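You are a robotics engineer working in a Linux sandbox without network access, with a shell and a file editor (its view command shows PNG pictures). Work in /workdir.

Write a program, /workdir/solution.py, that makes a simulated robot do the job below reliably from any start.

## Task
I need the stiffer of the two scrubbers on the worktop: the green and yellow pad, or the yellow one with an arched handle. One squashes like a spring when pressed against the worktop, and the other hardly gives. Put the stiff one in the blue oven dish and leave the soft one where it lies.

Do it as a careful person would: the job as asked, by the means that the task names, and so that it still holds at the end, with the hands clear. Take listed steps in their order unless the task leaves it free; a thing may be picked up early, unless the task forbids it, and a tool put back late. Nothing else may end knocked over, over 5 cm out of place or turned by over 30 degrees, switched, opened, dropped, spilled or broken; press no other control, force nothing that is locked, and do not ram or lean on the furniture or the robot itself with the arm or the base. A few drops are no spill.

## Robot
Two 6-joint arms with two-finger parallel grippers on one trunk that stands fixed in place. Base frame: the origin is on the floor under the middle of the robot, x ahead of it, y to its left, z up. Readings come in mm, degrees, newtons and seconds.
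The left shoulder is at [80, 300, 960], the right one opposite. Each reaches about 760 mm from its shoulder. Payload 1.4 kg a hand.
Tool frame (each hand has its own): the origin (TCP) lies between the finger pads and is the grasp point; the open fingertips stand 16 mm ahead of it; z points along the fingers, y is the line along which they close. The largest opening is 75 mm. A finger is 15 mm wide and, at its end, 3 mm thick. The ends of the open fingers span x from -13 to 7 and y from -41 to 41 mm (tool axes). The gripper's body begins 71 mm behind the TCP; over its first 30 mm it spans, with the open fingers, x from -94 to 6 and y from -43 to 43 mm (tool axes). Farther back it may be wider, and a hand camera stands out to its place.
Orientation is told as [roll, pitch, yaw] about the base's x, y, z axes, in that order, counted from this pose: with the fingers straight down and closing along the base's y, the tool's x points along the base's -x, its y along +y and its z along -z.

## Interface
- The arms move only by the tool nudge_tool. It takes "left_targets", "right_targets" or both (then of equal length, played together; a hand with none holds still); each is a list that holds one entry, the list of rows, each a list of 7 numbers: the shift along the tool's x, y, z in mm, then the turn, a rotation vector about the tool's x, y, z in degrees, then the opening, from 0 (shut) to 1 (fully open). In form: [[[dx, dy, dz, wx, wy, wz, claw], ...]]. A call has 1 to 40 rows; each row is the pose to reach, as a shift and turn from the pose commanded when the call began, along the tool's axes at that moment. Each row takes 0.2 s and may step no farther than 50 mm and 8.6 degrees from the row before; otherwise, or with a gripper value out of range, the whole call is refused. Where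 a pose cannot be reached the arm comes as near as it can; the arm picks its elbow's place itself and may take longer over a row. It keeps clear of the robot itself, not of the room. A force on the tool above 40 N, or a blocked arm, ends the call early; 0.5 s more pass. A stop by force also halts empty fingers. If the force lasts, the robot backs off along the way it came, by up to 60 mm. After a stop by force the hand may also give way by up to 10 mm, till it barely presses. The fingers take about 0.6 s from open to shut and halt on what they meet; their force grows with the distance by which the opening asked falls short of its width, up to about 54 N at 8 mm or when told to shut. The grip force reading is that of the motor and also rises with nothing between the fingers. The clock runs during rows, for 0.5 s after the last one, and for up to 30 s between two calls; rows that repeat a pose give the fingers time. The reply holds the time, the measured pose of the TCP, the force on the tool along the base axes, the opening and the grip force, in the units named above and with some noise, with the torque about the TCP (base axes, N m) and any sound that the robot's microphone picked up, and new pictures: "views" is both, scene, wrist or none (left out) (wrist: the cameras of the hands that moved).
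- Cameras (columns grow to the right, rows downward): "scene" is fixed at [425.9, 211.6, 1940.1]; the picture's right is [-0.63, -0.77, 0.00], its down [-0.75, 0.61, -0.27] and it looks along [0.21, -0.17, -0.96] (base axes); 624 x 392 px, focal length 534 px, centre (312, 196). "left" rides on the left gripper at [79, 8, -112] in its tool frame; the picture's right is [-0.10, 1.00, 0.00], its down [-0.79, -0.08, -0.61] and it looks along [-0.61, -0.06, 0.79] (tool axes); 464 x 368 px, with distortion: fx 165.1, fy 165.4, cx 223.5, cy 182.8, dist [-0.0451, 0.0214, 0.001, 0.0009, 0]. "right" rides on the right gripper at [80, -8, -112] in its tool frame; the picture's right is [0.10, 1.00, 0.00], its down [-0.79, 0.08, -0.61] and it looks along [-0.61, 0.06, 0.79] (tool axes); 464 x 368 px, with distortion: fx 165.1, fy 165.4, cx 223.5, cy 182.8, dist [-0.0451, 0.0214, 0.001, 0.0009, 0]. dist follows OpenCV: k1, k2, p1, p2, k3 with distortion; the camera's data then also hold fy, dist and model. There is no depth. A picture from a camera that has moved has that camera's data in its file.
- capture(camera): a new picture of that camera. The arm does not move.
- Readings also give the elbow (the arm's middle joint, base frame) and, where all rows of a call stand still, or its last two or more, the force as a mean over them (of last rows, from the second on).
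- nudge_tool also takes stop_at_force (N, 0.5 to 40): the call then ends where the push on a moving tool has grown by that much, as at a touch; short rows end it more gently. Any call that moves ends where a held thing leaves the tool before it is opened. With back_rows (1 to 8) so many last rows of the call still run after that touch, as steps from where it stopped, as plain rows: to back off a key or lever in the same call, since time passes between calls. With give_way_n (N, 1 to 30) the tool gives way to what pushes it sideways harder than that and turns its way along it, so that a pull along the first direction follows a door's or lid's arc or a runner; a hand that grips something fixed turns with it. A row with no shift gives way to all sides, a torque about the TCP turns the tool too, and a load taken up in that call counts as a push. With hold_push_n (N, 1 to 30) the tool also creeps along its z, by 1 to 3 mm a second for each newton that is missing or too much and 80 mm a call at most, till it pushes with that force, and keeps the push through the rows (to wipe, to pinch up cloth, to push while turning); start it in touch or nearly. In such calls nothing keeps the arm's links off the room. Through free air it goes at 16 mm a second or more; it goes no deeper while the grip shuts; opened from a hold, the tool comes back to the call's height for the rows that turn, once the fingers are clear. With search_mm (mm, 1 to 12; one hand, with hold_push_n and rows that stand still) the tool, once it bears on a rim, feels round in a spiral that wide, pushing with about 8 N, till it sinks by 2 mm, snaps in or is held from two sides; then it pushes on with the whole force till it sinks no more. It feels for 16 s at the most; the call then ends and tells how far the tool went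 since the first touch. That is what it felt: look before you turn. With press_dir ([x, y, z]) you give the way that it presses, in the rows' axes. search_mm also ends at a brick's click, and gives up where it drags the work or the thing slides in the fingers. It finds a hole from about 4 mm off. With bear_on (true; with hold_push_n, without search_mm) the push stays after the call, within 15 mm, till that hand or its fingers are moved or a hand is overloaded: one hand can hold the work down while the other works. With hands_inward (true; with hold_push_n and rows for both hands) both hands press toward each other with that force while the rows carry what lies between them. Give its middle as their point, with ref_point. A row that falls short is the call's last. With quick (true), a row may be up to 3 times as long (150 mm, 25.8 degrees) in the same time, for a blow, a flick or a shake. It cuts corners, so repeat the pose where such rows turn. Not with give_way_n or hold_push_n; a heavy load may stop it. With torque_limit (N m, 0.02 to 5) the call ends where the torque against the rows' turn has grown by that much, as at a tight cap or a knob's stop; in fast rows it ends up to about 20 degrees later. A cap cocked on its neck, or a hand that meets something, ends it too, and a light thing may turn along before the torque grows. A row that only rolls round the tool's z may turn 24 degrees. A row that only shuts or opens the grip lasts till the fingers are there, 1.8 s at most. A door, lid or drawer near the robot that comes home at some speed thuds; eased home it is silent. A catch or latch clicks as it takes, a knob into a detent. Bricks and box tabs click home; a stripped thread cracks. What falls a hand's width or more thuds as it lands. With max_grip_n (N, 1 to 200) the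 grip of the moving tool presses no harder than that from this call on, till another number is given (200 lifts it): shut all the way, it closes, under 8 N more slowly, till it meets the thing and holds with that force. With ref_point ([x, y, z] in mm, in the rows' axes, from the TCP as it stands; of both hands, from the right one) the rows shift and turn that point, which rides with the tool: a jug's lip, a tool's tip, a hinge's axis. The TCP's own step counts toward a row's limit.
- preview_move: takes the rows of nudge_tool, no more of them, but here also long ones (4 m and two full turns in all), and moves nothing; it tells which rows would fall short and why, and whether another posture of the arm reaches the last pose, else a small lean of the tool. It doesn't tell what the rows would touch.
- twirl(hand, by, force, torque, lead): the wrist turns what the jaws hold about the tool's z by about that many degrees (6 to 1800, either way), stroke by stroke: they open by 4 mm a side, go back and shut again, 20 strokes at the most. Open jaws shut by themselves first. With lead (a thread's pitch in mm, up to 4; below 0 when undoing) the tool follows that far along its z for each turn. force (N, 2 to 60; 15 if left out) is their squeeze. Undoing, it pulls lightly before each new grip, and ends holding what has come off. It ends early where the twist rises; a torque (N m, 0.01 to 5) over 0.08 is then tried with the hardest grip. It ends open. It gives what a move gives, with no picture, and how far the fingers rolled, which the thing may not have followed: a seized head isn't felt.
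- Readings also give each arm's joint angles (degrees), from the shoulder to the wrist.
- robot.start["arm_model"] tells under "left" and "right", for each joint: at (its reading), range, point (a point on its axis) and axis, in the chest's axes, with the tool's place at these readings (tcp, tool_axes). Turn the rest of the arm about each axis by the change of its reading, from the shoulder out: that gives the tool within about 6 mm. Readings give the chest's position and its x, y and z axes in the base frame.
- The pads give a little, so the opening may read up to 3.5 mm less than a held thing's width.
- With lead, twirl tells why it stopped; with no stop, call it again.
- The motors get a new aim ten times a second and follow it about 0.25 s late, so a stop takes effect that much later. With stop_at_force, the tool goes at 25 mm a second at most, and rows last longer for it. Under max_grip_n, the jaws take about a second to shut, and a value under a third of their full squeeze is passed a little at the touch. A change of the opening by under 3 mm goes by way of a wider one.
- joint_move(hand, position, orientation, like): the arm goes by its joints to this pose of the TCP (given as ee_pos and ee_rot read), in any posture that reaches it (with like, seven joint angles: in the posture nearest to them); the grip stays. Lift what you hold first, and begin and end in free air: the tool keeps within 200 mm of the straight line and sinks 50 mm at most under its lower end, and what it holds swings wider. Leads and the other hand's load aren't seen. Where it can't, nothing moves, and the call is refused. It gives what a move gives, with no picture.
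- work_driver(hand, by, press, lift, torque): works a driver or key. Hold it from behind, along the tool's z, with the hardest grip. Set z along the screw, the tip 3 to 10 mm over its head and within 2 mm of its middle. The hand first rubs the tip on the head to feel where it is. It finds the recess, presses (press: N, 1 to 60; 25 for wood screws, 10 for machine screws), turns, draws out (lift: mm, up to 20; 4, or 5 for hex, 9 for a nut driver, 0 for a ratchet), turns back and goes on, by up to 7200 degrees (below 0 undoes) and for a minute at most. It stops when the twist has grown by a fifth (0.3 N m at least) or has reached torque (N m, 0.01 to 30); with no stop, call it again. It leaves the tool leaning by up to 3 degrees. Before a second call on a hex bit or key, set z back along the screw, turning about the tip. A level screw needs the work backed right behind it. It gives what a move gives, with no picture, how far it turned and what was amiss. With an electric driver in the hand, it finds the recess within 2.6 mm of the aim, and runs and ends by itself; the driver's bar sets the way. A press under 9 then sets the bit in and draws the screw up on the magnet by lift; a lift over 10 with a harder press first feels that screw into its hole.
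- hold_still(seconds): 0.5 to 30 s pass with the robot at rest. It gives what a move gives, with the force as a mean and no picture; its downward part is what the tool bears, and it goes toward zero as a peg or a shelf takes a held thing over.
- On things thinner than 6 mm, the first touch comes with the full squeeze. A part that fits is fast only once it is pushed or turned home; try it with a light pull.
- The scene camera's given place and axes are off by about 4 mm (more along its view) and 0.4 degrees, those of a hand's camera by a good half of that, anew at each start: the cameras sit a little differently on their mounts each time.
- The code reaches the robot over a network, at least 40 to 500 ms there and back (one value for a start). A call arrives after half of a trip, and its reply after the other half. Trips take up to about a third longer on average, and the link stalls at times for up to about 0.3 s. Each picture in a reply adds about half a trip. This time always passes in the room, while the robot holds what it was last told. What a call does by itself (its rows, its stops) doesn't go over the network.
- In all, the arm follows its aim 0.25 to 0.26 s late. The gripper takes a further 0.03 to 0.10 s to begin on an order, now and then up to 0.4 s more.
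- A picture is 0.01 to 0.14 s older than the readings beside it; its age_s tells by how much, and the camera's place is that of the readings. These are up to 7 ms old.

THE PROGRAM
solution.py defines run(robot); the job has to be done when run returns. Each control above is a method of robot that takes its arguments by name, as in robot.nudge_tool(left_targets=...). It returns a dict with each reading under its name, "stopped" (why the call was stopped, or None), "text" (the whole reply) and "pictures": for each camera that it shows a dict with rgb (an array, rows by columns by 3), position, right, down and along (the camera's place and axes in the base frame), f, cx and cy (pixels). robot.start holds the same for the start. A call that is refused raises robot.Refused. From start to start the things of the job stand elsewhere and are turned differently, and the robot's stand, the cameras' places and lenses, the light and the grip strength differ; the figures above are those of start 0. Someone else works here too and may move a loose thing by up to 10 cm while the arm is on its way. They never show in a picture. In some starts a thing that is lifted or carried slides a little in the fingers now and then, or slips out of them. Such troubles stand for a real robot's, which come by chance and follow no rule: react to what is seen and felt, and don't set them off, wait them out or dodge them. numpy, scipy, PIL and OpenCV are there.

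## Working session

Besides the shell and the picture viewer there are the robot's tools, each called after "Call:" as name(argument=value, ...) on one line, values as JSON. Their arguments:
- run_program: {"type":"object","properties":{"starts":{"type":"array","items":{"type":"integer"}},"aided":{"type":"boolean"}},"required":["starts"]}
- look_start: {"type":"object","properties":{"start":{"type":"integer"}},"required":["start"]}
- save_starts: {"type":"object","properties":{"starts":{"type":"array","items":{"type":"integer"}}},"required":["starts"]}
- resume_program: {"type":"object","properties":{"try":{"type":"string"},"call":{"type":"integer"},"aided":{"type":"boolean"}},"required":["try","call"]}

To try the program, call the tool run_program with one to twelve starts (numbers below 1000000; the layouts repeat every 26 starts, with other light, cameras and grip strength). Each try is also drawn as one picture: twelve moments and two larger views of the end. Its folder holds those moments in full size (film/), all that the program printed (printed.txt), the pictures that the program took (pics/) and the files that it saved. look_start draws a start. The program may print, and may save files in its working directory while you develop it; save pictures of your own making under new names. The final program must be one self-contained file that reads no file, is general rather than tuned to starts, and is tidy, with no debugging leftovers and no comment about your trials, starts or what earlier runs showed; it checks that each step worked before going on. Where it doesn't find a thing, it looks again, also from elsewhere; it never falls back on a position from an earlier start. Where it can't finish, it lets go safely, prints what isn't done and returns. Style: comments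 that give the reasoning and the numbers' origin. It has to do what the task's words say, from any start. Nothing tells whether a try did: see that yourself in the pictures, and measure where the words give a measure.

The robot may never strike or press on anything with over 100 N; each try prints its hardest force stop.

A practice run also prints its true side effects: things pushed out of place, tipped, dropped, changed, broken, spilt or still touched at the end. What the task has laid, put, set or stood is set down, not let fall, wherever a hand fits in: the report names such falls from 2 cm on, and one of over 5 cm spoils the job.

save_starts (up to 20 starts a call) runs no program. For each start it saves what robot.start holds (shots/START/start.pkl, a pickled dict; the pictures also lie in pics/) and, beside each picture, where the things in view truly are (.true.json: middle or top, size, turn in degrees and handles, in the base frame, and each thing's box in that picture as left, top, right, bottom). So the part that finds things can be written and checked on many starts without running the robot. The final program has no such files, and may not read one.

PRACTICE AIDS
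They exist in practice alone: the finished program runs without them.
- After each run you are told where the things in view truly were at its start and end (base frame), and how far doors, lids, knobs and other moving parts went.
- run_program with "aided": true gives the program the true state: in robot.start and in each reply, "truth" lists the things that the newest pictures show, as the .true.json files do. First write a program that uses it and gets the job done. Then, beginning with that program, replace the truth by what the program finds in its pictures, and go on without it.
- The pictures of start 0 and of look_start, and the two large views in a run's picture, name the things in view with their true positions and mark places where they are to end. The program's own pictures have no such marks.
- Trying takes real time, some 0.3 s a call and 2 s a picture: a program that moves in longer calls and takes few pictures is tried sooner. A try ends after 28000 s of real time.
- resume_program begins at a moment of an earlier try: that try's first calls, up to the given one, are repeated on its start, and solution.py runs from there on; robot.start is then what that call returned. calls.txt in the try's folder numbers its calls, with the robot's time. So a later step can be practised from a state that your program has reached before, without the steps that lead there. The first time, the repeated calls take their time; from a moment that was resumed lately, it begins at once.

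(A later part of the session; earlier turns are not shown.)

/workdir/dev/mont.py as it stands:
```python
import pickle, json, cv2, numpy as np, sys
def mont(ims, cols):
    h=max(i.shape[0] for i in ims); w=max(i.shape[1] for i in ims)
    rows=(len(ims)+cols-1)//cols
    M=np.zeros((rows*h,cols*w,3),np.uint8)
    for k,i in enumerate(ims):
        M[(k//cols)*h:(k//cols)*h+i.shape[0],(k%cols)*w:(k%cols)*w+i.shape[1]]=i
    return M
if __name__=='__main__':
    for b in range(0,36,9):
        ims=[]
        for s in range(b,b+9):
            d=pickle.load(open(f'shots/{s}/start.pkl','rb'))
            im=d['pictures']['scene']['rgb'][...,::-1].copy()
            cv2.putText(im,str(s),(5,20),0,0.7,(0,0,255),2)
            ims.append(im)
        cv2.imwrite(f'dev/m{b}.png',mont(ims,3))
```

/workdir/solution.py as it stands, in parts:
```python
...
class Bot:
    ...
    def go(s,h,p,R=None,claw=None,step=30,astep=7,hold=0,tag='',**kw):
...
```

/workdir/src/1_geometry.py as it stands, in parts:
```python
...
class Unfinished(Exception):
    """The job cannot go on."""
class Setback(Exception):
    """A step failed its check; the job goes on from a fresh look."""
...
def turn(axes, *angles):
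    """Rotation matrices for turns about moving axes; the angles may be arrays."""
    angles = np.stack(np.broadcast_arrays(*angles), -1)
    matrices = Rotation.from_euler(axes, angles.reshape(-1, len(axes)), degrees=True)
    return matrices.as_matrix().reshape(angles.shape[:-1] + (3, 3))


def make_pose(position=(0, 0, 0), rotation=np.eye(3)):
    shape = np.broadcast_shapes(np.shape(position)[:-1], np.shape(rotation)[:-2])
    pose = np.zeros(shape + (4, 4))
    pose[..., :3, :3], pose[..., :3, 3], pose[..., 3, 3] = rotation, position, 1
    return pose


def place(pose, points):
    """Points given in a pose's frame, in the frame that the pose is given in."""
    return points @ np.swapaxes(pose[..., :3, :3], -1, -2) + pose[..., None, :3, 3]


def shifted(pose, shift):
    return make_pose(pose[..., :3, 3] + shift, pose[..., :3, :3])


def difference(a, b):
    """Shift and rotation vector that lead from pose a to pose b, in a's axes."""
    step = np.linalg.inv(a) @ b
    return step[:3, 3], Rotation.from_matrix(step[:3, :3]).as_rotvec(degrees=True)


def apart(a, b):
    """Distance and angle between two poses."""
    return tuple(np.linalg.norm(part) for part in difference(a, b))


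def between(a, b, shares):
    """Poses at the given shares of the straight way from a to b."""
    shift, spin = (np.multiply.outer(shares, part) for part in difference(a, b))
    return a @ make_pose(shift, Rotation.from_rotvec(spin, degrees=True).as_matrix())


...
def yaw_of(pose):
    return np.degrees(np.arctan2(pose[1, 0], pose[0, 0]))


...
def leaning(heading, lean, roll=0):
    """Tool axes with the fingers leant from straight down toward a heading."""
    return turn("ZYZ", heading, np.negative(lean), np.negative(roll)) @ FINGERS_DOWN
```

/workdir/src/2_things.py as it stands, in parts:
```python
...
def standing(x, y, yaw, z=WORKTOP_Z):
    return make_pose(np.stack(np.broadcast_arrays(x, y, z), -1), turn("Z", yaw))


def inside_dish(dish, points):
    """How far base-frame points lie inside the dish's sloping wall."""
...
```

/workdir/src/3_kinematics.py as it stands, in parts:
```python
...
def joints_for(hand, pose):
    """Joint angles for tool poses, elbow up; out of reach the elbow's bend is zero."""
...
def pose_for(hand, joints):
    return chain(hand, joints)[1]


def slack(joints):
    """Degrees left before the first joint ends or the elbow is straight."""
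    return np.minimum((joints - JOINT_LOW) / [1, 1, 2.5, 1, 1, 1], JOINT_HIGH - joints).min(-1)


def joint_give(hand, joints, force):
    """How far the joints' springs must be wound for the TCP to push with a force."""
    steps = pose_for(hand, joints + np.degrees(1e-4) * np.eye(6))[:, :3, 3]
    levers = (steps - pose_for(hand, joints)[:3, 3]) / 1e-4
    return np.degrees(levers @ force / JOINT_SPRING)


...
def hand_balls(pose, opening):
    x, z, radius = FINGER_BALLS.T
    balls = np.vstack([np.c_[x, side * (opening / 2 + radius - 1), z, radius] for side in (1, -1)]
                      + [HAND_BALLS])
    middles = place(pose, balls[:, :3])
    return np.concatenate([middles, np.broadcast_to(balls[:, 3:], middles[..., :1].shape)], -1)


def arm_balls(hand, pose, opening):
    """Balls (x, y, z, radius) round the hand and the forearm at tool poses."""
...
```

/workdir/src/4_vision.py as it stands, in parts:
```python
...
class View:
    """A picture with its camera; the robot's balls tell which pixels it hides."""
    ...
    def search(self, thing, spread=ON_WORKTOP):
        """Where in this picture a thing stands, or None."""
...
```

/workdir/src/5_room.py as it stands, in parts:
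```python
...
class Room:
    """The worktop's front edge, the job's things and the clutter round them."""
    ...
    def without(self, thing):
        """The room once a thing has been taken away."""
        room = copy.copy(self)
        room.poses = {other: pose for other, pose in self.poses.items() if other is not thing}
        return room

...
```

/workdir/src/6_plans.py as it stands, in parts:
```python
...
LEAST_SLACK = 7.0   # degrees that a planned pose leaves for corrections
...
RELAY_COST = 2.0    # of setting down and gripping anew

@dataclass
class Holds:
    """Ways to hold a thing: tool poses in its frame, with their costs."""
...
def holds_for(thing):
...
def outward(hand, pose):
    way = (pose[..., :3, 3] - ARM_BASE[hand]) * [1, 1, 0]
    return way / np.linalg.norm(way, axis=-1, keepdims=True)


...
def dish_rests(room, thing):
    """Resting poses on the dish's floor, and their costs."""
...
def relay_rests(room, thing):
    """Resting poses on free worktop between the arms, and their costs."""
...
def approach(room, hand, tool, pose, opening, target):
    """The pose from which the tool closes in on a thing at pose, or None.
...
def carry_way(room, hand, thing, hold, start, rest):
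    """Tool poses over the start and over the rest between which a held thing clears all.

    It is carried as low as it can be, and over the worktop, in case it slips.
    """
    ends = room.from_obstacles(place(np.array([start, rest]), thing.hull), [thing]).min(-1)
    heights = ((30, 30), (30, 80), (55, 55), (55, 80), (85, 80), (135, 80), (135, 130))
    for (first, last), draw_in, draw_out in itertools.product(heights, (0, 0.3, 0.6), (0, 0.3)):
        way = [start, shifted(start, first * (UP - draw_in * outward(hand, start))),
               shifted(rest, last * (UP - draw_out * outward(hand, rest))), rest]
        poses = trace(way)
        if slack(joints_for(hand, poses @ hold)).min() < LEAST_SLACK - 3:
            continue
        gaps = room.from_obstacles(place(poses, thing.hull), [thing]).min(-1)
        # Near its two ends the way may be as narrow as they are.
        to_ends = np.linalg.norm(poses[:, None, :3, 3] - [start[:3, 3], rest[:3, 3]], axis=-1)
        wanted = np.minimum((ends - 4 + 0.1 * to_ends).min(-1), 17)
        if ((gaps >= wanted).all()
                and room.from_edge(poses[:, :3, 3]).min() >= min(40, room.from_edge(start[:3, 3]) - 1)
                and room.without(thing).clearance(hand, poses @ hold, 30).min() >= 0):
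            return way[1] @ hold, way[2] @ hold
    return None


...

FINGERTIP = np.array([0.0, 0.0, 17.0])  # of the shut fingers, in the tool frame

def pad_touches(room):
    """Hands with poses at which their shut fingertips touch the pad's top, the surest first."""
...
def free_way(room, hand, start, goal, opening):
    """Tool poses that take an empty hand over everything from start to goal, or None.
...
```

View /workdir/dev/a.png

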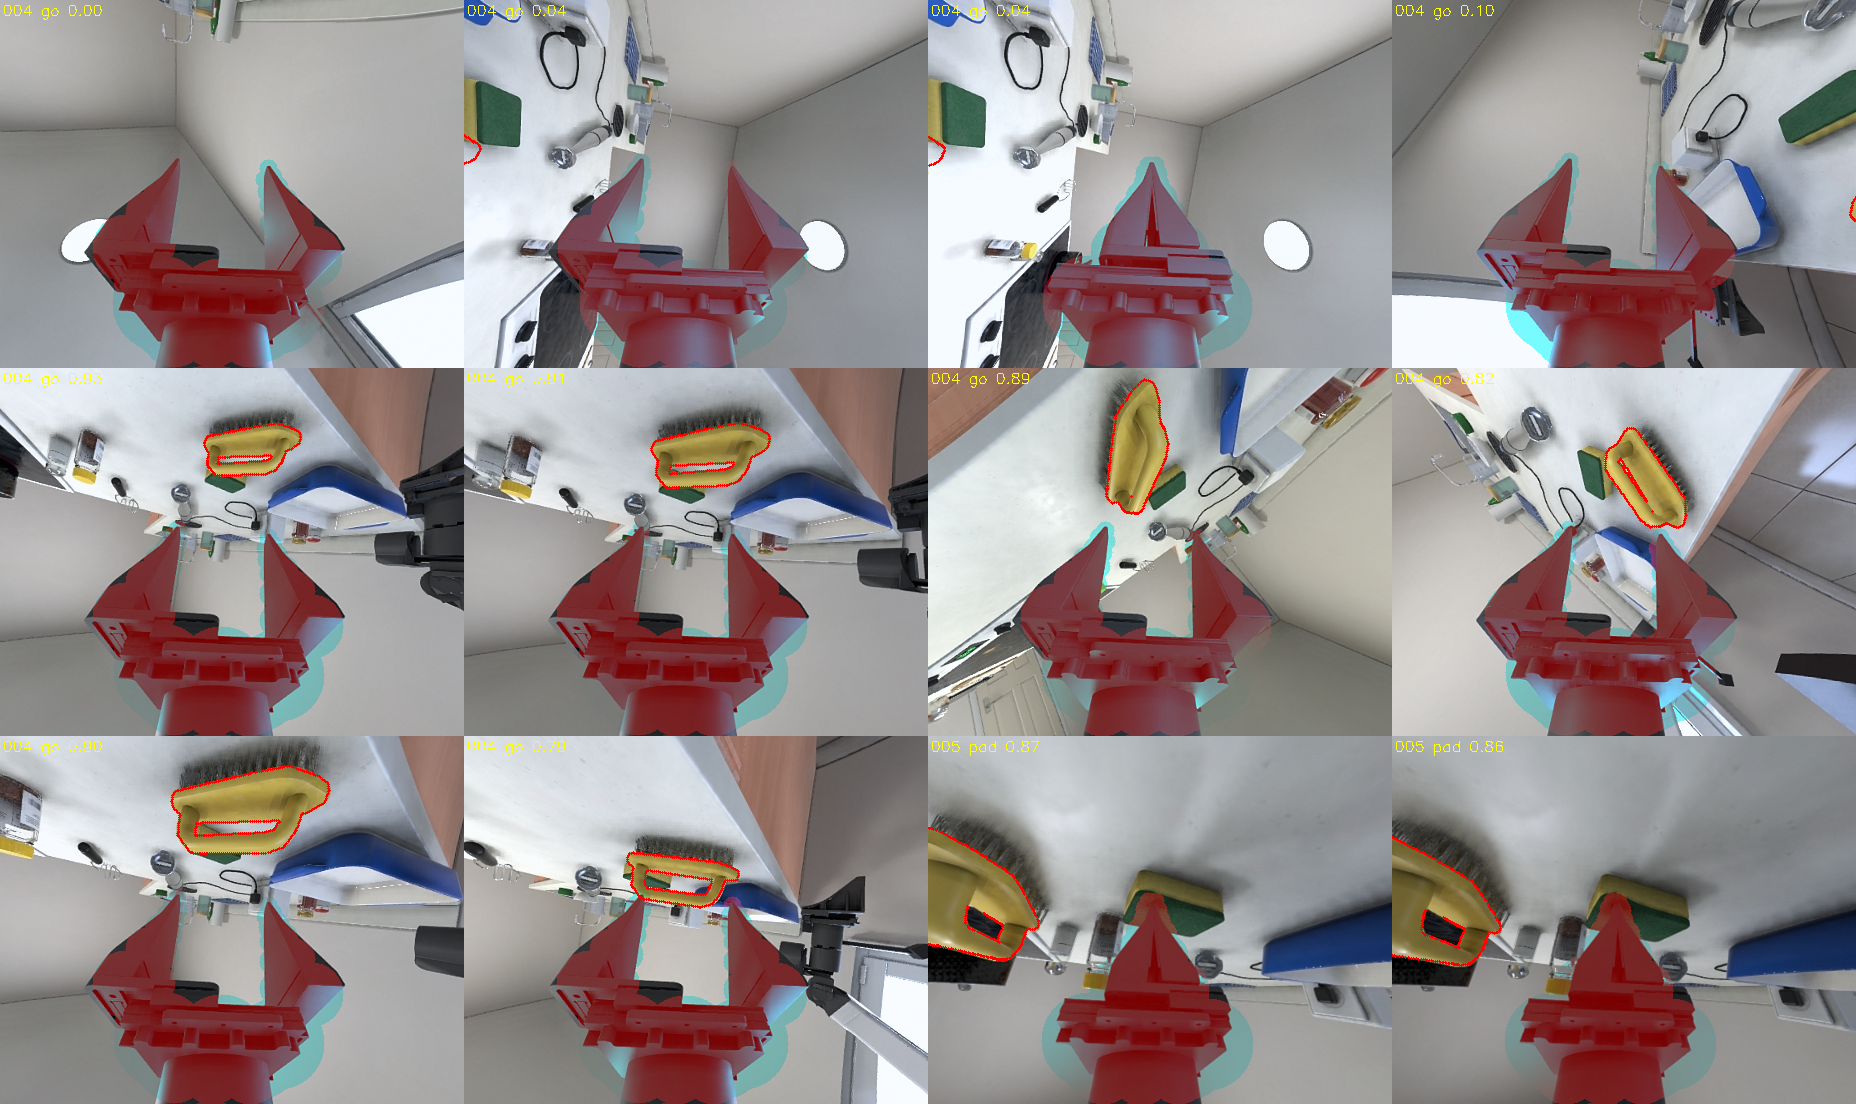

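```bash
cd /workdir && python3 - <<'EOF'
import re
s=open('src/6_plans.py').read()
a=s.index('@dataclass\nclass Transfer'); b=s.index('FINGERTIP = ')
new='''class Rests:
    """Everywhere that a thing may be set down, and what is left to do from there."""

    def __init__(self, room, thing):
        self.room, self.thing, self.holds = room, thing, holds_for(thing)
        in_dish, dish_costs = dish_rests(room, thing)
        on_top, top_costs = relay_rests(room, thing)
        onward = 12 + np.abs(on_top[:, 1, 3]) / 100  # failing all else, bring it toward the middle
        for hand in HANDS:
            ending = self.holds.costs + (dish_costs[:, None] + self.tool_costs(
                hand, in_dish, self.holds.poses, self.holds.release, 80)).min(0)
            usable = np.isfinite(ending)
            regrips = self.tool_costs(hand, on_top, self.holds.poses[usable], FULL_OPENING, 55)
            onward = np.minimum(onward, (regrips + ending[usable]).min(1, initial=np.inf))
        self.poses = np.r_[in_dish, on_top]
        self.final = np.arange(len(self.poses)) < len(in_dish)
        self.costs = np.r_[dish_costs, top_costs + onward + RELAY_COST]

    def tool_costs(self, hand, rests, holds, opening, lift):
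        return tool_costs(self.room.without(self.thing), hand, rests[:, None] @ holds, opening, lift)

    def costs_with(self, hand, holds):
        """The cost of each rest with each hold."""
        return self.costs[:, None] + np.vstack([
            self.tool_costs(hand, self.poses[self.final == final], holds, self.holds.release, lift)
            for final, lift in ((True, 80), (False, 30))])

    def route(self, hand, hold, start, index):
        """The Route of a held thing from start to one of the rests, or None."""
        rest = self.poses[index]
        way = carry_way(self.room, hand, self.thing, hold, start, rest)
        if way is None or approach(self.room.without(self.thing), hand, rest @ hold, rest,
                                   self.holds.release, None) is None:
            return None
        return Route(*way, rest, self.final[index])

    def best_route(self, hand, hold, start):
        costs = self.costs_with(hand, hold[None])[:, 0]
        routes = (self.route(hand, hold, start, index)
                  for index in np.argsort(costs)[:80] if np.isfinite(costs[index]))
        return next(filter(None, routes), None)


@dataclass
class Route:
    over_start: np.ndarray  # the thing's poses: lifted,
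    over_rest: np.ndarray   # carried,
    rest: np.ndarray        # and set down
    final: bool             # whether that is in the dish


@dataclass
class Pick:
    hand: str
    grip: np.ndarray       # the tool's pose round the thing
    stand_off: np.ndarray  # where it closes in from


def picks(rests):
    """Grips from which the thing can be brought on toward the dish, the surest first."""
    room, thing, holds = rests.room, rests.thing, rests.holds
    pose = room.poses[thing]
    pivots = make_pose(holds.poses[:, :3, 3] * [1, 1, 0])[:, None]
    twists = make_pose(rotation=turn("Z", holds.twists))
    starts = pose @ pivots @ twists @ np.linalg.inv(pivots)  # by hold and twist
    options = []
    for hand in HANDS:
        taking = tool_costs(room, hand, starts @ holds.poses[:, None], FULL_OPENING, 30,
                            holds.costs[:, None] + (np.array(holds.twists) / 22) ** 2, thing)
        usable = np.flatnonzero(np.isfinite(taking.min(1)))
        for index, costs in zip(usable, rests.costs_with(hand, holds.poses[usable]).T):
            start = starts[index, taking[index].argmin()]
            options.append((taking[index].min() + costs.min(), hand, holds.poses[index], start, costs))
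    for cost, hand, hold, start, costs in sorted(options, key=lambda option: option[0]):
        stand_off = approach(room, hand, start @ hold, pose, FULL_OPENING, thing)
        if stand_off is not None and any(rests.route(hand, hold, start, index) for index
                                         in np.argsort(costs)[:12] if np.isfinite(costs[index])):
            pick = Pick(hand, start @ hold, stand_off)
            pick.cost, pick.hold, pick.start = cost, hold, start #DEV
            yield pick


'''
s=s[:a]+new+s[b:]
s=s.replace('return way[1] @ hold, way[2] @ hold','return way[1:3]').replace('"""Tool poses over the start and over the rest between which a held thing clears all.','"""Poses over the start and over the rest between which a held thing clears all.')
open('src/6_plans.py','w').write(s)
EOF
cat > src/7_arm.py <<'EOF'
# ---------------------------------------------------------------- moving

FREE_STEP, NEAR_STEP = 40.0, 12.0  # most mm in a 0.2 s row: in free air, and near things
MOST_ROWS = 40                     # in one call
STRAIGHTEST = 8.0                  # the elbow's least bend in a command, so that it stays in reach


def within_reach(hand, pose):
    """The pose, tipped about the line of the jaws by as little as its reach asks."""
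    tipped = pose @ make_pose(rotation=turn("Y", [0, 1.5, -1.5, 3, -3, 4.5, -4.5, 6, -6]))
    left = np.minimum(slack(joints_for(hand, tipped)), LEAST_SLACK - 1)
    return tipped[left.argmax()]


class Arm:
    """One arm: where it is read to be, and where it was last told to be."""

    def __init__(self, robot, hand):
        self.robot, self.hand = robot, hand
        self.read(robot.start)
        self.aim, self.jaws = self.pose, FULL_OPENING

    def read(self, reply):
        axes = Rotation.from_euler("xyz", reply[f"{self.hand}_ee_rot"], degrees=True).as_matrix()
        self.pose = make_pose(reply[f"{self.hand}_ee_pos"], axes @ FINGERS_DOWN)
        self.joints = joints_for(self.hand, self.pose)
        self.width = reply[f"{self.hand}_gripper_width"]
        self.reply = reply #DEV

    def send(self, poses):
        """Play one row for each pose; a call that ends early is a setback."""
        rows = [[*map(float, np.r_[difference(self.aim, pose)]), self.jaws / FULL_OPENING]
                for pose in poses]
        reply = self.robot.nudge_tool(**{f"{self.hand}_targets": [rows]})
        self.read(reply)
        self.aim = poses[-1]
        LOG.append(('send', self.hand, self.aim, self.jaws, reply)) #DEV
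        trouble = reply["stopped"] or next((key for key in reply if "out of reach" in key), None)
        if trouble:
            self.aim = self.pose  # the robot now holds about the pose at which it ended
            raise Setback(f"the {self.hand} arm stopped: {trouble}")

    def follow(self, poses, step=NEAR_STEP, dwell=1):
        """Go through the poses, easing in and out so that the soft arm does not swing."""
        path = np.array([self.aim, *poses])
        lengths = np.array([apart(a, b) for a, b in zip(path, path[1:])]) / [step, 7.0]
        ends = np.r_[0, np.cumsum(lengths.sum(1) + 1e-9)]
        count = int(1.5 * ends[-1]) + 1  # the easing's top speed is 1.5 times its mean
        time = np.arange(1, count + 1) / count
        along = np.interp(ends[-1] * time ** 2 * (3 - 2 * time), ends, np.arange(len(ends)))
        legs = np.minimum(along.astype(int), len(path) - 2)
        rows = [between(path[leg], path[leg + 1], at - leg) for leg, at in zip(legs, along)]
        rows += [path[-1]] * dwell
        for first in range(0, len(rows), MOST_ROWS):
            self.send(rows[first:first + MOST_ROWS])

    def bend_to(self, joints, step=NEAR_STEP, dwell=1):
        """Aim the joints evenly at the given angles, as far as they go."""
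        low = np.maximum(JOINT_LOW + 1, [-180, -180, STRAIGHTEST, -180, -180, -180])
        joints = np.linspace(joints_for(self.hand, self.aim), np.clip(joints, low, JOINT_HIGH - 1), 5)
        self.follow(pose_for(self.hand, joints[1:]), step, dwell)

    def settle(self, goal, tolerance=2.0):
        """Aim past the goal by what friction holds the joints back, till they are there."""
        wanted = joints_for(self.hand, goal)
        for _ in range(6):
            distance, angle = apart(self.pose, goal)
            if distance < tolerance and angle < 1.5:
                return
            if apart(self.pose, self.aim)[0] > 30:  # friction accounts for 15 mm at most
                raise Setback(f"something is in the {self.hand} hand's way")
            self.bend_to(joints_for(self.hand, self.aim) + wanted - self.joints)

    def set_jaws(self, opening):
        self.jaws = opening
        self.send([self.aim] * 4)  # they take 0.6 s, and may start 0.4 s late

    def push(self, joints, force):
        """Bear straight down on what holds the tool at these joint angles.

        Aiming straight below it would also shove outward, as each joint gives differently.
        """
        self.bend_to(joints + joint_give(self.hand, joints, -force * UP), 2 * NEAR_STEP, dwell=3)

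    def view(self):
        picture = self.robot.capture(camera=self.hand)["pictures"][self.hand]
        LOG.append(('view', self.hand, self.pose, self.width, picture)) #DEV
        return View(picture, hand_balls(self.pose, self.width))


EOF
cat > src/8_job.py <<'EOF'
# ---------------------------------------------------------------- the job

# Over the floor in front of the worktop, where the arms hide nothing from the scene camera.
PARKED = {hand: make_pose([300, 340 * side, 1060], leaning(0, 25))
          for hand, side in zip(HANDS, (1, -1))}
LIGHT_PUSH, FIRM_PUSH = 4.0, 13.0  # the light one takes up the play and the joints' friction
SOFT_GIVE = 5.5    # mm between the two pushes; the arm itself gives 2 to 3, a sponge 8 or more
MOVED = 30.0       # the scene camera and the hand disagree by less than this about a place
MOST_SETBACKS = 8


def upright(pose):
    """A fitted pose put back on the worktop: its tilt and height were the hand's error."""
    return standing(*pose[:2, 3], yaw_of(pose))


class Job:
    def __init__(self, robot):
        self.robot = robot
        self.arms = {hand: Arm(robot, hand) for hand in HANDS}
        self.room = None
        self.gives = {}  # how far each scrubber sank when pressed

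    def scene(self):
        picture = self.robot.capture(camera="scene")["pictures"]["scene"]
        LOG.append(('scene', {h: (a.pose, a.width) for h, a in self.arms.items()}, picture)) #DEV
        return View(picture, np.vstack([arm_balls(hand, arm.pose, arm.width)
                                        for hand, arm in self.arms.items()]))

    def survey(self):
        view = self.scene()
        poses = {}
        for thing in (BRUSH, PAD, DISH):
            poses[thing], match = view.search(thing)
            say('survey', thing.name, match, poses[thing]) #DEV
            if match < GOOD_MATCH:
                raise Setback(f"the {thing.name} is not to be seen")
        self.room = Room(view, poses)

    def travel(self, arm, goal):
        way = free_way(self.room, arm.hand, arm.pose, goal, arm.jaws)
        if way is None:
            raise Setback(f"the {arm.hand} arm finds no free way")
        arm.follow(way, FREE_STEP)

    def park(self):
        for hand, arm in self.arms.items():
            if apart(arm.pose, PARKED[hand])[0] < 25:
                continue
            if self.room is None:  # the hands start in front of the worktop: back and up is free
                arm.follow([PARKED[hand]], FREE_STEP)
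            else:
                self.travel(arm, PARKED[hand])

    def sight(self, arm, thing, guess):
        """Where the hand's camera sees a thing, in the frame of that arm's readings."""
        pose, match = arm.view().fit(thing, guess, HAND_ERROR, arm.pose[:3, 3], 40)
        say('sight', thing.name, match, pose, *difference(guess, pose)) #DEV
        top = np.array([[0, 0, thing.hull[:, 2].max()]])
        if match < GOOD_MATCH or np.linalg.norm(place(pose, top) - place(guess, top)) > MOVED:
            raise Setback(f"the {thing.name} is not where it was")
        return pose

    def press(self, arm, thing, joints):
        """Press on a thing that holds the tool at about these angles, and note its give."""
        arm.push(joints, LIGHT_PUSH)
        joints, light = arm.joints, arm.pose[2, 3]
        say('light', arm.pose, arm.reply[arm.hand + '_ft_force']) #DEV
        arm.push(joints, FIRM_PUSH)
        self.gives[thing] = light - arm.pose[2, 3]
        say('firm', arm.pose, arm.reply[arm.hand + '_ft_force']) #DEV
        print(f"the {thing.name} gives {self.gives[thing]:.1f} mm")
        arm.bend_to(joints, 2 * NEAR_STEP)

    def press_pad(self):
        for hand, touch in pad_touches(self.room)[:1]:
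            arm, planned = self.arms[hand], self.room.poses[PAD]
            back = 45 * (UP - 0.3 * outward(hand, touch))
            arm.set_jaws(0)
            self.travel(arm, shifted(touch, back))
            touch = within_reach(hand, self.sight(arm, PAD, planned) @ np.linalg.inv(planned) @ touch)
            arm.follow([shifted(touch, 0.2 * back), touch])
            self.press(arm, PAD, joints_for(hand, touch))
            arm.follow([shifted(touch, back)])
            self.park()

    def grip(self, thing, pick):
        """Close in on a thing under the hand camera, shut the jaws and tell where it stands."""
        arm, pose = self.arms[pick.hand], self.room.poses[thing]
        grip, stand_off = np.linalg.inv(pose) @ [pick.grip, pick.stand_off]
        arm.set_jaws(FULL_OPENING)
        self.travel(arm, pick.stand_off)
        for share, tolerance in ((0.5, 5), (1, 2)):
            pose = self.sight(arm, thing, pose)
            goal = within_reach(arm.hand, pose @ between(stand_off, grip, share))
            arm.follow([goal])
            arm.settle(goal, tolerance)
        pose = self.sight(arm, thing, pose)
        arm.settle(within_reach(arm.hand, pose @ grip), 3)
        say('before shut', *difference(pose @ grip, arm.pose)) #DEV
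        arm.set_jaws(0)
        say('shut', arm.width) #DEV
        self.check_width(arm, thing)
        pose = pose @ np.linalg.inv(self.room.poses[thing]) @ pick.start
        return self.sight(arm, thing, pose)

    def check_width(self, arm, thing):
        least, most = holds_for(thing).widths
        if not least <= arm.width <= most:
            raise Setback(f"the {thing.name} is not well in the jaws")

    def move(self, thing):
        """Bring a thing into the dish, or to where the other arm can."""
        rests = Rests(self.room, thing)
        pick = next(picks(rests), None)
        if pick is None:
            raise Unfinished(f"no hand can get a grip on the {thing.name}")
        say('pick', describe(self.room, thing, pick)) #DEV
        arm = self.arms[pick.hand]
        seen = self.grip(thing, pick)
        if thing not in self.gives:
            in_hand = np.linalg.inv(arm.pose) @ seen
            self.press(arm, thing, arm.joints)
            seen = self.sight(arm, thing, arm.pose @ in_hand)
        in_hand = np.linalg.inv(arm.pose) @ seen
        start = upright(seen)
        hold = np.linalg.inv(start) @ arm.pose
        route = rests.best_route(arm.hand, hold, start)
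        if route is None:
            raise Setback("no way")
        say('route', route.rest, route.final) #DEV
        arm.follow([route.over_start @ hold])
        self.sight(arm, thing, arm.pose @ in_hand)
        arm.follow([route.over_rest @ hold], 2 * NEAR_STEP)
        self.sight(arm, thing, arm.pose @ in_hand)
        goal = route.rest @ hold
        arm.follow([between(goal, route.over_rest @ hold, 0.25), goal])
        say('down', *difference(goal, arm.pose)) #DEV
        arm.push(joints_for(arm.hand, goal), LIGHT_PUSH)
        say('pushed', arm.pose[:3, 3] - goal[:3, 3]) #DEV
        arm.bend_to(arm.joints)
        say('relaxed', arm.pose[:3, 3] - goal[:3, 3]) #DEV
        arm.set_jaws(rests.holds.release)
        back = approach(self.room.without(thing), arm.hand, goal, route.rest, arm.jaws, None)
        arm.follow([back])
        self.room.poses[thing] = route.rest
        self.park()

    def in_dish(self, thing):
        return inside_dish(self.room.poses[DISH], place(self.room.poses[thing], thing.hull)).min() > -10

    def do(self):
        self.park()
        self.survey()
        self.press_pad()
        for _ in range(3):
            self.survey()
            if self.in_dish(BRUSH):
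                return
            self.move(BRUSH)


def run(robot):
    try:
        Job(robot).do()
    except (Setback, Unfinished) as trouble:
        print("not done:", trouble)
    finally: #DEV
        dump() #DEV
EOF
cat > src/9_dev.py <<'EOF'
import pickle #DEV
LOG = [] #DEV
def say(*parts): #DEV
    out = [] #DEV
    for p in parts: #DEV
        if isinstance(p, np.ndarray) and p.shape == (4, 4): p = np.r_[p[:3, 3], yaw_of(p)] #DEV
        if isinstance(p, (np.ndarray, list, tuple)): p = '[' + ' '.join(f'{v:.1f}' for v in np.ravel(p)) + ']' #DEV
        out.append(f'{p:.2f}' if isinstance(p, (float, np.floating)) else str(p)) #DEV
    LOG.append(('say', ' '.join(out))) #DEV
def describe(r, thing, p): #DEV
    z = p.hold[:3, 2]; lean = np.degrees(np.arcsin(z[0])); cant = np.degrees(np.arctan2(z[1], -z[2])) #DEV
    tw = (yaw_of(p.start) - yaw_of(r.poses[thing]) + 180) % 360 - 180 #DEV
    return f"{p.hand[0]} c{p.cost:.1f} s{p.hold[0,3]:.0f} t{lean:.0f} b{cant:.0f} w{tw:.0f}" #DEV
def dump(): #DEV
    pickle.dump(LOG, open('log.pkl', 'wb')) #DEV
    open('say.txt', 'w').write('\n'.join(e[1] for e in LOG if e[0] == 'say') + '\n') #DEV
EOF
cat > dev/build.sh <<'EOF'
#!/bin/sh
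cd /workdir
if [ "$1" = final ]; then cat src/[1-8]*.py | grep -v '#DEV' > solution.py; else cat src/[1-9]*.py > solution.py; fi
python3 -c "import ast;ast.parse(open('/workdir/solution.py').read())" && wc -l solution.py
EOF
chmod +x dev/build.sh; dev/build.sh
cat > dev/tp.py <<'EOF'
import sys,time,pickle,json,glob
exec(''.join(open(f).read() for f in sorted(glob.glob('/workdir/src/[1-9]*.py'))))
np.set_printoptions(precision=0,suppress=True,linewidth=200)
rooms=pickle.load(open('/workdir/dev/rooms.pkl','rb'))
def load(s):
    r=Room.__new__(Room); r.__dict__.update(rooms[s]); r.poses={t:rooms[s]['poses'][t.name] for t in(BRUSH,PAD,DISH)}; return r
def chainplan(r):
    out=[]
    for k in range(4):
        rs=Rests(r,BRUSH); p=next(picks(rs),None)
        if p is None: out.append('NONE'); break
        q=rs.best_route(p.hand,p.hold,p.start); d=np.linalg.inv(r.poses[DISH])@q.rest
        out.append(describe(r,BRUSH,p)+(f">dish{np.r_[d[:2,3],yaw_of(d)]}" if q.final else f">{np.r_[q.rest[:2,3],yaw_of(q.rest)]}"))
        if q.final: break
        r.poses[BRUSH]=q.rest
    return out
if __name__=='__main__':
  for s in map(int,sys.argv[1:]):
    r=load(s); t0=time.time()
    pt=pad_touches(r)
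    print(s,'pad',(pt[0][0][0],round(np.degrees(np.arccos(-pt[0][1][2,2])))) if pt else '-',*chainplan(r),f'{time.time()-t0:.0f}s',sep=' | ')
EOF
python3 dev/tp.py 2 5 13 7
```

```text
1086 solution.py
2 | pad | - | l c1.6 s18 t-52 b0 w0>dish[40. 12. 36.] | 2s
5 | pad | ('r', 50) | r c1.5 s18 t-52 b10 w0>dish[-40.  12. 144.] | 2s
13 | pad | ('l', 56) | r c3.9 s-8 t52 b0 w0>[580. -60. -15.] | l c1.2 s-24 t52 b0 w0>dish[  40.   -0. -132.] | 6s
7 | pad | ('r', 50) | r c3.1 s18 t-58 b20 w-14>dish[-40.  12. 144.] | 2s
```

Call:
run_program(starts=[2,5,13])

```text
start 2: the program ran to its end; ended at 35 s after 19 calls; force stops 0; side effects: scrubbing brush is still touched; picture: runs/007_start2/film.png
truly, at the start (base frame, mm): scrubbing brush middle [617.0, -31.0, 952.0], turned 141.0 degrees; baking dish top [635.0, 285.0, 916.0], turned -77.0 degrees; oven dish middle [635.0, 285.0, 940.0], turned -77.0 degrees; pantry cupboard left door middle [544.0, -239.0, 483.0], turned to 0.0 degrees (shut 0.0, open 100.0)
truly, at the end (base frame, mm): scrubbing brush middle [617.0, -30.0, 952.0], turned 141.0 degrees; baking dish top [635.0, 285.0, 916.0], turned -77.0 degrees; sponge middle [770.0, 17.0, 926.0]; oven dish middle [635.0, 285.0, 940.0], turned -77.0 degrees; blender rotor middle [943.0, -46.0, 942.0], turned to 0.0 degrees (shut 0.0, open 360.0); spice jar middle [865.0, -280.0, 960.0], turned 110.0 degrees; lid middle [865.0, -280.0, 1004.0], turned 110.0 degrees; blender plug middle [880.0, 247.0, 978.0], turned 0.0 degrees
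truly, parts that move: pantry cupboard left door turns from 0 (shut) to 100 (open) degrees: 0 at the start, 0 to 0 on the way, 0 at the end; blender rotor turns from 0 (shut) to 360 (open) degrees: 0 at the start, 0 to 0 on the way, 0 at the end
not done: the left arm stopped: stopped in row 12 (left hand): the arm was blocked; the commanded pose is now the measured one

start 5: the program ran to its end; ended at 28 s after 9 calls; force stops 0; side effects: sponge is still touched; picture: runs/007_start5/film.png
truly, at the start (base frame, mm): scrubbing brush middle [565.0, -376.0, 952.0], turned 146.0 degrees; baking dish top [571.0, 117.0, 916.0], turned -84.0 degrees; oven dish middle [571.0, 117.0, 940.0], turned -84.0 degrees
truly, at the end (base frame, mm): scrubbing brush middle [565.0, -376.0, 952.0], turned 146.0 degrees; baking dish top [571.0, 117.0, 916.0], turned -84.0 degrees; sponge middle [724.0, -150.0, 927.0]; spice jar middle [815.0, -230.0, 960.0], turned 110.0 degrees; lid middle [815.0, -230.0, 1004.0], turned 110.0 degrees; blender rotor middle [893.0, 4.0, 942.0], turned to 0.0 degrees (shut 0.0, open 360.0); salt shaker middle [900.0, -300.0, 954.0], turned 90.0 degrees; oven dish middle [571.0, 117.0, 940.0], turned -84.0 degrees; front right burner knob middle [817.0, -465.0, 926.0], turned to 230.0 degrees (shut 0.0, open 245.0); potato masher middle [1138.0, -166.0, 939.0], turned 102.0 degrees
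truly, parts that move: blender rotor turns from 0 (shut) to 360 (open) degrees: 0 at the start, 0 to 0 on the way, 0 at the end; front right burner knob turns from 0 (shut) to 245 (open) degrees: 230 at the start, 230 to 230 on the way, 230 at the end
not done: the right arm stopped: stopped in row 14 (right hand): the arm was blocked; the commanded pose is now the measured one

start 13: the program ran to its end; ended at 29 s after 10 calls; force stops 0; side effects: sponge is still touched; picture: runs/007_start13/film.png
truly, at the start (base frame, mm): scrubbing brush middle [578.0, -243.0, 952.0], turned 62.0 degrees; baking dish top [610.0, 293.0, 916.0], turned 90.0 degrees; oven dish middle [610.0, 293.0, 940.0], turned 90.0 degrees; pantry cupboard left door middle [494.0, -239.0, 483.0], turned to 0.0 degrees (shut 0.0, open 100.0); sponge middle [720.0, 33.0, 926.0]; spice jar middle [815.0, -280.0, 960.0], turned 110.0 degrees; lid middle [815.0, -280.0, 1004.0], turned 110.0 degrees; honey jar middle [800.0, 480.0, 958.0], turned 90.0 degrees; blender plug middle [830.0, 247.0, 978.0], turned 0.0 degrees
truly, at the end (base frame, mm): scrubbing brush middle [578.0, -243.0, 952.0], turned 62.0 degrees; baking dish top [610.0, 293.0, 916.0], turned 90.0 degrees; sponge middle [723.0, 31.0, 926.0]; blender rotor middle [893.0, -46.0, 942.0], turned to 0.0 degrees (shut 0.0, open 360.0); blender plug middle [830.0, 247.0, 978.0], turned 0.0 degrees; oven dish middle [610.0, 293.0, 940.0], turned 90.0 degrees; spice jar middle [815.0, -280.0, 960.0], turned 110.0 degrees; lid middle [815.0, -280.0, 1004.0], turned 110.0 degrees; hand blender middle [1059.0, 21.0, 940.0], turned -68.0 degrees; blender cord middle [1052.0, 295.0, 915.0]; salt shaker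 middle [900.0, -350.0, 954.0], turned 90.0 degrees; honey jar middle [800.0, 480.0, 958.0], turned 90.0 degrees
truly, parts that move: pantry cupboard left door turns from 0 (shut) to 100 (open) degrees: 0 at the start, 0 to 0 on the way, 0 at the end; blender rotor turns from 0 (shut) to 360 (open) degrees: 0 at the start, 0 to 0 on the way, 0 at the end
not done: the left arm stopped: stopped in row 15 (left hand): the arm was blocked; the commanded pose is now the measured one
```

```bash
cd /workdir && for s in 2 5 13; do echo == $s; cat runs/007_start$s/say.txt; done; ls runs/007_start2; cat > dev/lg.py <<'EOF'
import sys,time,pickle,json,glob
sys.path.insert(0,'/workdir/dev')
from mont import mont
exec(''.join(open(f).read() for f in sorted(glob.glob('/workdir/src/[1-9]*.py'))))
np.set_printoptions(precision=1,suppress=True,linewidth=200)
def reading(d,h): return make_pose(d[h+'_ee_pos'],Rotation.from_euler('xyz',d[h+'_ee_rot'],degrees=True).as_matrix()@FINGERS_DOWN)
def load(run): return pickle.load(open(f'/workdir/runs/{run}/log.pkl','rb'))
if __name__=='__main__':
  for e in load(sys.argv[1]):
    if e[0]=='say': print('   #',e[1])
    if e[0]=='send':
        _,h,aim,jaws,r=e; P=reading(r,h)
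        print(h[0],r['time_s'],P[:3,3],'lag',P[:3,3]-aim[:3,3],'q',joints_for(h,P)-joints_for(h,aim),'F',r[h+'_ft_force'],'w',r[h+'_gripper_width'],(r['stopped'] or '')[:60],r.get('heard',''))
EOF
python3 dev/lg.py 007_start2; python3 dev/lg.py 007_start5;  python3 dev/lg.py 007_start13
```

```text
== 2
survey brush 0.98 [613.7 -38.7 910.0 141.3]
survey pad 0.96 [766.6 9.2 910.0 90.6]
survey dish 0.93 [630.2 276.2 910.0 103.3]
survey brush 0.98 [613.7 -38.7 910.0 141.3]
survey pad 0.96 [766.7 9.3 910.0 90.3]
survey dish 0.92 [630.2 276.1 910.0 103.3]
pick l c1.6 s18 t-52 b0 w0
sight brush 0.88 [612.4 -24.6 906.2 140.5] [9.7 -10.2 -3.8] [-1.1 -3.1 -0.9]
sight brush 0.85 [614.7 -23.5 904.8 140.6] [-1.1 -2.3 -1.3] [0.8 -0.1 0.1]
sight brush 0.82 [615.8 -23.9 905.8 140.6] [-1.0 -0.4 1.0] [-0.5 0.5 0.0]
before shut [-0.5 0.8 -0.2] [0.2 0.5 -0.6]
shut 25.20
sight brush 0.84 [614.0 -22.2 906.8 140.3] [2.5 -0.2 0.8] [0.8 -0.4 -0.3]
light [603.5 -14.6 978.3 140.5] [-3.2 1.6 2.5]
== 5
survey brush 0.97 [567.9 -386.6 910.0 145.7]
survey pad 0.97 [725.0 -163.4 910.0 89.9]
survey dish 0.88 [577.4 105.2 910.0 96.1]
sight pad 0.99 [716.8 -148.0 914.5 90.9] [15.3 8.3 4.5] [0.6 -0.2 0.9]
light [699.6 -150.9 949.9 90.6] [1.4 0.1 4.0]
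== 13
survey brush 0.99 [579.2 -248.8 910.0 62.2]
survey pad 0.95 [720.1 27.8 910.0 90.2]
survey dish 0.93 [607.6 288.7 910.0 90.0]
sight pad 0.99 [716.7 32.7 923.9 90.2] [4.9 3.3 13.9] [-1.5 0.6 -0.0]
light [699.0 42.6 954.9 55.7] [-4.3 1.7 1.9]
calls.txt
film
film.png
log.pkl
pics
printed.txt
say.txt
solution.py
l 3.4 [ 300.8  339.8 1056.5] lag [ 0.8 -0.2 -3.5] q [-0.4  0.1  0.7 -0.6  0.5 -0.2] F [-1.1, -0.3, -1.7] w 74.8  
r 7.0 [ 300.5 -341.3 1057. ] lag [ 0.5 -1.3 -3. ] q [ 0.1  0.3  0.4 -0.3 -0.6  0.1] F [0.9, 0.5, -2.0] w 75.0  
   # survey brush 0.98 [613.7 -38.7 910.0 141.3]
   # survey pad 0.96 [766.6 9.2 910.0 90.6]
   # survey dish 0.93 [630.2 276.2 910.0 103.3]
   # survey brush 0.98 [613.7 -38.7 910.0 141.3]
   # survey pad 0.96 [766.7 9.3 910.0 90.3]
   # survey dish 0.92 [630.2 276.1 910.0 103.3]
   # pick l c1.6 s18 t-52 b0 w0
l 12.2 [ 300.9  340.  1057. ] lag [ 0.9  0.  -3. ] q [-0.3  0.1  0.6 -0.6  0.5 -0.3] F [-0.1, -1.3, -2.2] w 74.8  
l 18.8 [ 574.4   -3.9 1048.6] lag [-0.3  3.6  5.6] q [ 0.3 -0.5 -0.3  0.6  0.   0.2] F [-5.7, 2.9, -2.9] w 74.8  
   # sight brush 0.88 [612.4 -24.6 906.2 140.5] [9.7 -10.2 -3.8] [-1.1 -3.1 -0.9]
l 21.1 [ 588.    -8.5 1017.2] lag [-1.2 -0.4  6.4] q [-0.1 -1.   0.9 -0.6 -0.  -0.3] F [-0.8, 0.9, -1.0] w 74.8  
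l 22.1 [ 589.9   -8.7 1009.5] lag [-0.5 -1.1  5.1] q [-0.1 -0.3 -0.4  0.1 -0.1 -0.1] F [-4.4, 1.4, -0.2] w 74.8  
   # sight brush 0.85 [614.7 -23.5 904.8 140.6] [-1.1 -2.3 -1.3] [0.8 -0.1 0.1]
l 23.9 [599.8 -15.4 984.5] lag [-3.9 -0.4  5.8] q [-0.3 -0.9  0.4  0.6  0.2  0.3] F [-5.7, 2.9, -1.1] w 74.8  
l 24.9 [606.  -16.3 978.3] lag [-1.5 -1.8  5.4] q [-0.3 -0.3 -0.4  0.4  0.3  0.2] F [-4.2, 2.0, -1.7] w 74.8  
l 26.0 [603.7 -14.9 969.8] lag [-1.4 -1.7 -3.5] q [-0.3 -0.2  1.  -0.7  0.4  0. ] F [3.9, -1.7, 0.5] w 74.8  
l 27.2 [604.4 -15.  980.1] lag [-0.6 -1.8 -2.2] q [-0.3  0.4 -0.4  0.2  0.6 -0.2] F [-1.3, -0.2, -0.6] w 74.8  
   # sight brush 0.82 [615.8 -23.9 905.8 140.6] [-1.0 -0.4 1.0] [-0.5 0.5 0.0]
   # before shut [-0.5 0.8 -0.2] [0.2 0.5 -0.6]
l 29.3 [603.8 -13.9 980.1] lag [-1.2 -0.7 -2.2] q [-0.2  0.4 -0.5  0.6  0.2 -0.1] F [-2.2, -0.1, 0.0] w 25.2  
   # shut 25.20
   # sight brush 0.84 [614.0 -22.2 906.8 140.3] [2.5 -0.2 0.8] [0.8 -0.4 -0.3]
l 31.5 [603.5 -14.6 978.3] lag [12.3 -8.4 32.3] q [-0.1 -1.5 -1.3 -3.3 -0.2  0.1] F [-3.2, 1.6, 2.5] w 25.2  
   # light [603.5 -14.6 978.3 140.5] [-3.2 1.6 2.5]
l 35.0 [604.4 -16.1 979.6] lag [ 49.1 -30.5 103.4] q [ -0.1  -6.   -2.9 -12.1  -0.8   0.3] F [1.3, 0.0, 2.2] w 25.2 stopped in row 12 (left hand): the arm was blocked; the comm 
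l 3.2 [ 301.   340.6 1054.9] lag [ 1.   0.6 -5.1] q [ 0.   0.5  0.7 -0.5  0.2 -0.3] F [-0.4, -1.2, -2.0] w 74.9  
r 7.5 [ 299.7 -340.2 1056.8] lag [-0.3 -0.2 -3.2] q [-0.3  0.2  0.5 -0.1  0.4 -0.3] F [0.0, -1.5, -1.8] w 74.8  
   # survey brush 0.97 [567.9 -386.6 910.0 145.7]
   # survey pad 0.97 [725.0 -163.4 910.0 89.9]
   # survey dish 0.88 [577.4 105.2 910.0 96.1]
r 10.4 [ 299.4 -340.5 1057.5] lag [-0.6 -0.5 -2.5] q [-0.3  0.   0.5 -0.2  0.3 -0.3] F [1.6, -0.7, -1.2] w 0.1  
r 18.9 [ 697.6 -167.8 1005. ] lag [-1.2 -1.8  7.1] q [-0.2 -0.8  0.2  0.   0.3 -0.3] F [-3.1, -0.4, -0.1] w 0.1  
   # sight pad 0.99 [716.8 -148.0 914.5 90.9] [15.3 8.3 4.5] [0.6 -0.2 0.9]
r 21.2 [ 704.1 -150.1  966.5] lag [-0.1 -1.8  8.9] q [-0.2 -0.8 -0.   0.1  0.1 -0.2] F [-6.1, -1.5, -0.5] w 0.1  
r 23.4 [ 699.6 -150.9  949.9] lag [12.9  1.9 35.9] q [-0.1 -2.  -0.3 -3.7  0.3  0.4] F [1.4, 0.1, 4.0] w 0.1  
   # light [699.6 -150.9 949.9 90.6] [1.4 0.1 4.0]
r 27.4 [ 704.7 -150.9  950.5] lag [ 75.8  17.1 127. ] q [ -0.   -5.6  -3.6 -16.    0.8   2.6] F [0.1, -0.6, 0.7] w 0.1 stopped in row 14 (right hand): the arm was blocked; the com 
l 3.4 [ 300.3  340.2 1057. ] lag [ 0.3  0.2 -3. ] q [-0.3  0.4  0.3 -0.1  0.6 -0.3] F [-0.4, -0.8, -2.2] w 75.0  
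r 6.7 [ 301.1 -340.5 1056.2] lag [ 1.1 -0.5 -3.8] q [ 0.1  0.7  0.2 -0.2 -0.3  0.3] F [1.3, 1.0, -1.1] w 74.9  
   # survey brush 0.99 [579.2 -248.8 910.0 62.2]
   # survey pad 0.95 [720.1 27.8 910.0 90.2]
   # survey dish 0.93 [607.6 288.7 910.0 90.0]
l 9.7 [ 300.1  339.7 1058.1] lag [ 0.1 -0.3 -1.9] q [-0.2  0.3  0.1  0.   0.3 -0.3] F [0.1, -0.6, -1.1] w 0.1  
l 18.2 [ 686.7   74.7 1010.4] lag [-0.5  2.7  4.7] q [ 0.1 -0.7  0.4 -0.   0.4 -0.3] F [3.0, -0.8, 1.2] w 0.1  
l 20.4 [694.4  44.1 999.5] lag [-1.6  3.3  3. ] q [ 0.1 -0.8  0.7  0.2  0.3 -0.3] F [-6.0, 3.1, -0.3] w 0.1  
   # sight pad 0.99 [716.7 32.7 923.9 90.2] [4.9 3.3 13.9] [-1.5 0.6 -0.0]
l 22.2 [703.8  41.6 976.7] lag [-0.2  0.5 11.7] q [-0.1 -0.9 -0.3  0.4  0.3 -0.4] F [0.0, -0.4, 2.0] w 0.1  
l 24.6 [699.   42.6 954.9] lag [10.7 -4.7 39.8] q [-0.1 -2.  -0.6 -3.4  0.2  0.5] F [-4.3, 1.7, 1.9] w 0.1  
   # light [699.0 42.6 954.9 55.7] [-4.3 1.7 1.9]
l 28.6 [701.7  40.4 956.8] lag [ 71.2 -29.6 147.1] q [ -0.1  -6.3  -3.  -18.    0.7   2.9] F [-3.7, 0.5, 2.1] w 0.1 stopped in row 15 (left hand): the arm was blocked; the comm 
```

```bash
cd /workdir && head -c 600 runs/007_start2/calls.txt; cat > /tmp/a.py <<'EOF'
import sys; sys.path.insert(0,'/workdir/dev')
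from lg import *
class R:
    def nudge_tool(s,**k): raise KeyError
for run,row in (('007_start2',12),('007_start5',14),('007_start13',15)):
    L=[e for e in load(run) if e[0]=='send']; h=L[-1][1]
    a=Arm.__new__(Arm); a.hand=h; a.aim=L[-2][2]; a.read(L[-2][4]); rows=[]
    a.send=lambda p: rows.extend(p)
    P=reading(L[-1][4],h)
    a.push(a.joints,13)
    for k in range(row-4,row+1): print(run,k+1,len(rows),np.round(apart(P,rows[k]),1),joints_for(h,rows[k])-joints_for(h,P))
    print(L[-1][4]['text'][:300])
EOF
python3 /tmp/a.py
```

```text
1 3.4 s nudge_tool
2 7.0 s nudge_tool
3 7.1 s capture
4 8.3 s capture
5 12.2 s nudge_tool
6 18.8 s nudge_tool
7 18.9 s capture
8 21.1 s nudge_tool
9 22.1 s nudge_tool
10 22.2 s capture
11 23.9 s nudge_tool
12 24.9 s nudge_tool
13 26.0 s nudge_tool
14 27.2 s nudge_tool
15 27.3 s capture
16 29.3 s nudge_tool
17 29.4 s capture
18 31.5 s nudge_tool
19 35.0 s nudge_tool
007_start2 9 12 [118.5  21.1] [ 0.1  6.   2.9 12.1  0.8 -0.3]
007_start2 10 12 [118.5  21.1] [ 0.1  6.   2.9 12.1  0.8 -0.3]
007_start2 11 12 [118.5  21.1] [ 0.1  6.   2.9 12.1  0.8 -0.3]
007_start2 12 12 [118.5  21.1] [ 0.1  6.   2.9 12.1  0.8 -0.3]Traceback (most recent call last):
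  File "/tmp/a.py", line 11, in <module>
    for k in range(row-4,row+1): print(run,k+1,len(rows),np.round(apart(P,rows[k]),1),joints_for(h,rows[k])-joints_for(h,P))
                                                                          ~~~~^^^
IndexError: list index out of range
```

```bash
cd /workdir && cat runs/007_start5/calls.txt | tail -4; cat src/[1-7]*.py src/9_dev.py > solution.py; cat >> solution.py <<'EOF'
def run(robot):
    np.set_printoptions(precision=1,suppress=True)
    a=Arm(robot,'right'); a.jaws=0
    L=a.pose
    a.aim=pose_for('right',a.joints-np.array([-0.1,-2,-0.3,-3.7,0.3,0.4]))
    for dwell in (0,3):
      for F in (2,4,5,6,7,8,9,10,11,12,13):
        try: a.bend_to(a.joints+joint_give('right',a.joints,-F*UP),24,dwell)
        except Setback as e: print(F,e); break
        print(F,a.pose[:3,3],np.round(apart(a.pose,a.aim),1),a.reply['right_ft_force'])
EOF
```

```text
6 19.1 s capture
7 21.2 s nudge_tool
8 23.4 s nudge_tool
9 27.4 s nudge_tool
```

Call:
resume_program(try="007_start5", call=8)

```text
start 5: the program ran to its end; ended at 38 s after 10 calls; force stops 0; side effects: sponge is still touched; picture: runs/008_start5/film.png
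truly, at the start (base frame, mm): scrubbing brush middle [565.0, -376.0, 952.0], turned 146.0 degrees; baking dish top [571.0, 117.0, 916.0], turned -84.0 degrees; oven dish middle [571.0, 117.0, 940.0], turned -84.0 degrees
truly, at the end (base frame, mm): scrubbing brush middle [565.0, -376.0, 952.0], turned 146.0 degrees; baking dish top [571.0, 117.0, 916.0], turned -84.0 degrees; sponge middle [725.0, -150.0, 926.0]; spice jar middle [815.0, -230.0, 960.0], turned 110.0 degrees; lid middle [815.0, -230.0, 1004.0], turned 110.0 degrees; blender rotor middle [893.0, 4.0, 942.0], turned to 0.0 degrees (shut 0.0, open 360.0); salt shaker middle [900.0, -300.0, 954.0], turned 90.0 degrees; oven dish middle [571.0, 117.0, 940.0], turned -84.0 degrees; front right burner knob middle [817.0, -465.0, 926.0], turned to 230.0 degrees (shut 0.0, open 245.0); potato masher middle [1138.0, -166.0, 939.0], turned 102.0 degrees
truly, parts that move: blender rotor turns from 0 (shut) to 360 (open) degrees: 0 at the start, 0 to 0 on the way, 0 at the end; front right burner knob turns from 0 (shut) to 245 (open) degrees: 230 at the start, 230 to 230 on the way, 230 at the end
2 [ 700.7 -151.3  950.8] [24.5  4.1] [-3.0, 0.4, 0.9]
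4 [ 700.  -151.9  948.3] [43.9  7.1] [3.4, 1.1, 4.4]
5 [ 699.2 -152.1  946.2] [55.5  9.1] [7.7, 1.4, 4.7]
6 [ 698.4 -151.7  943.6] [66.3 10.9] [-4.0, -0.2, 4.3]
7 [ 698.8 -151.9  941.2] [78.  13.1] [3.6, 0.8, 8.7]
8 the right arm stopped: stopped in row 2 (right hand): the arm was blocked; the commanded pose is now the measured one
2 [ 704.4 -151.8  948.3] [19.8  3. ] [0.4, -1.0, 1.4]
4 [ 702.6 -152.5  945.1] [43.8  6.9] [5.5, 0.7, 5.3]
5 [ 701.8 -152.7  942.4] [56.   9.3] [4.3, 2.1, 6.9]
6 the right arm stopped: stopped in row 5 (right hand): the arm was blocked; the commanded pose is now the measured one
```

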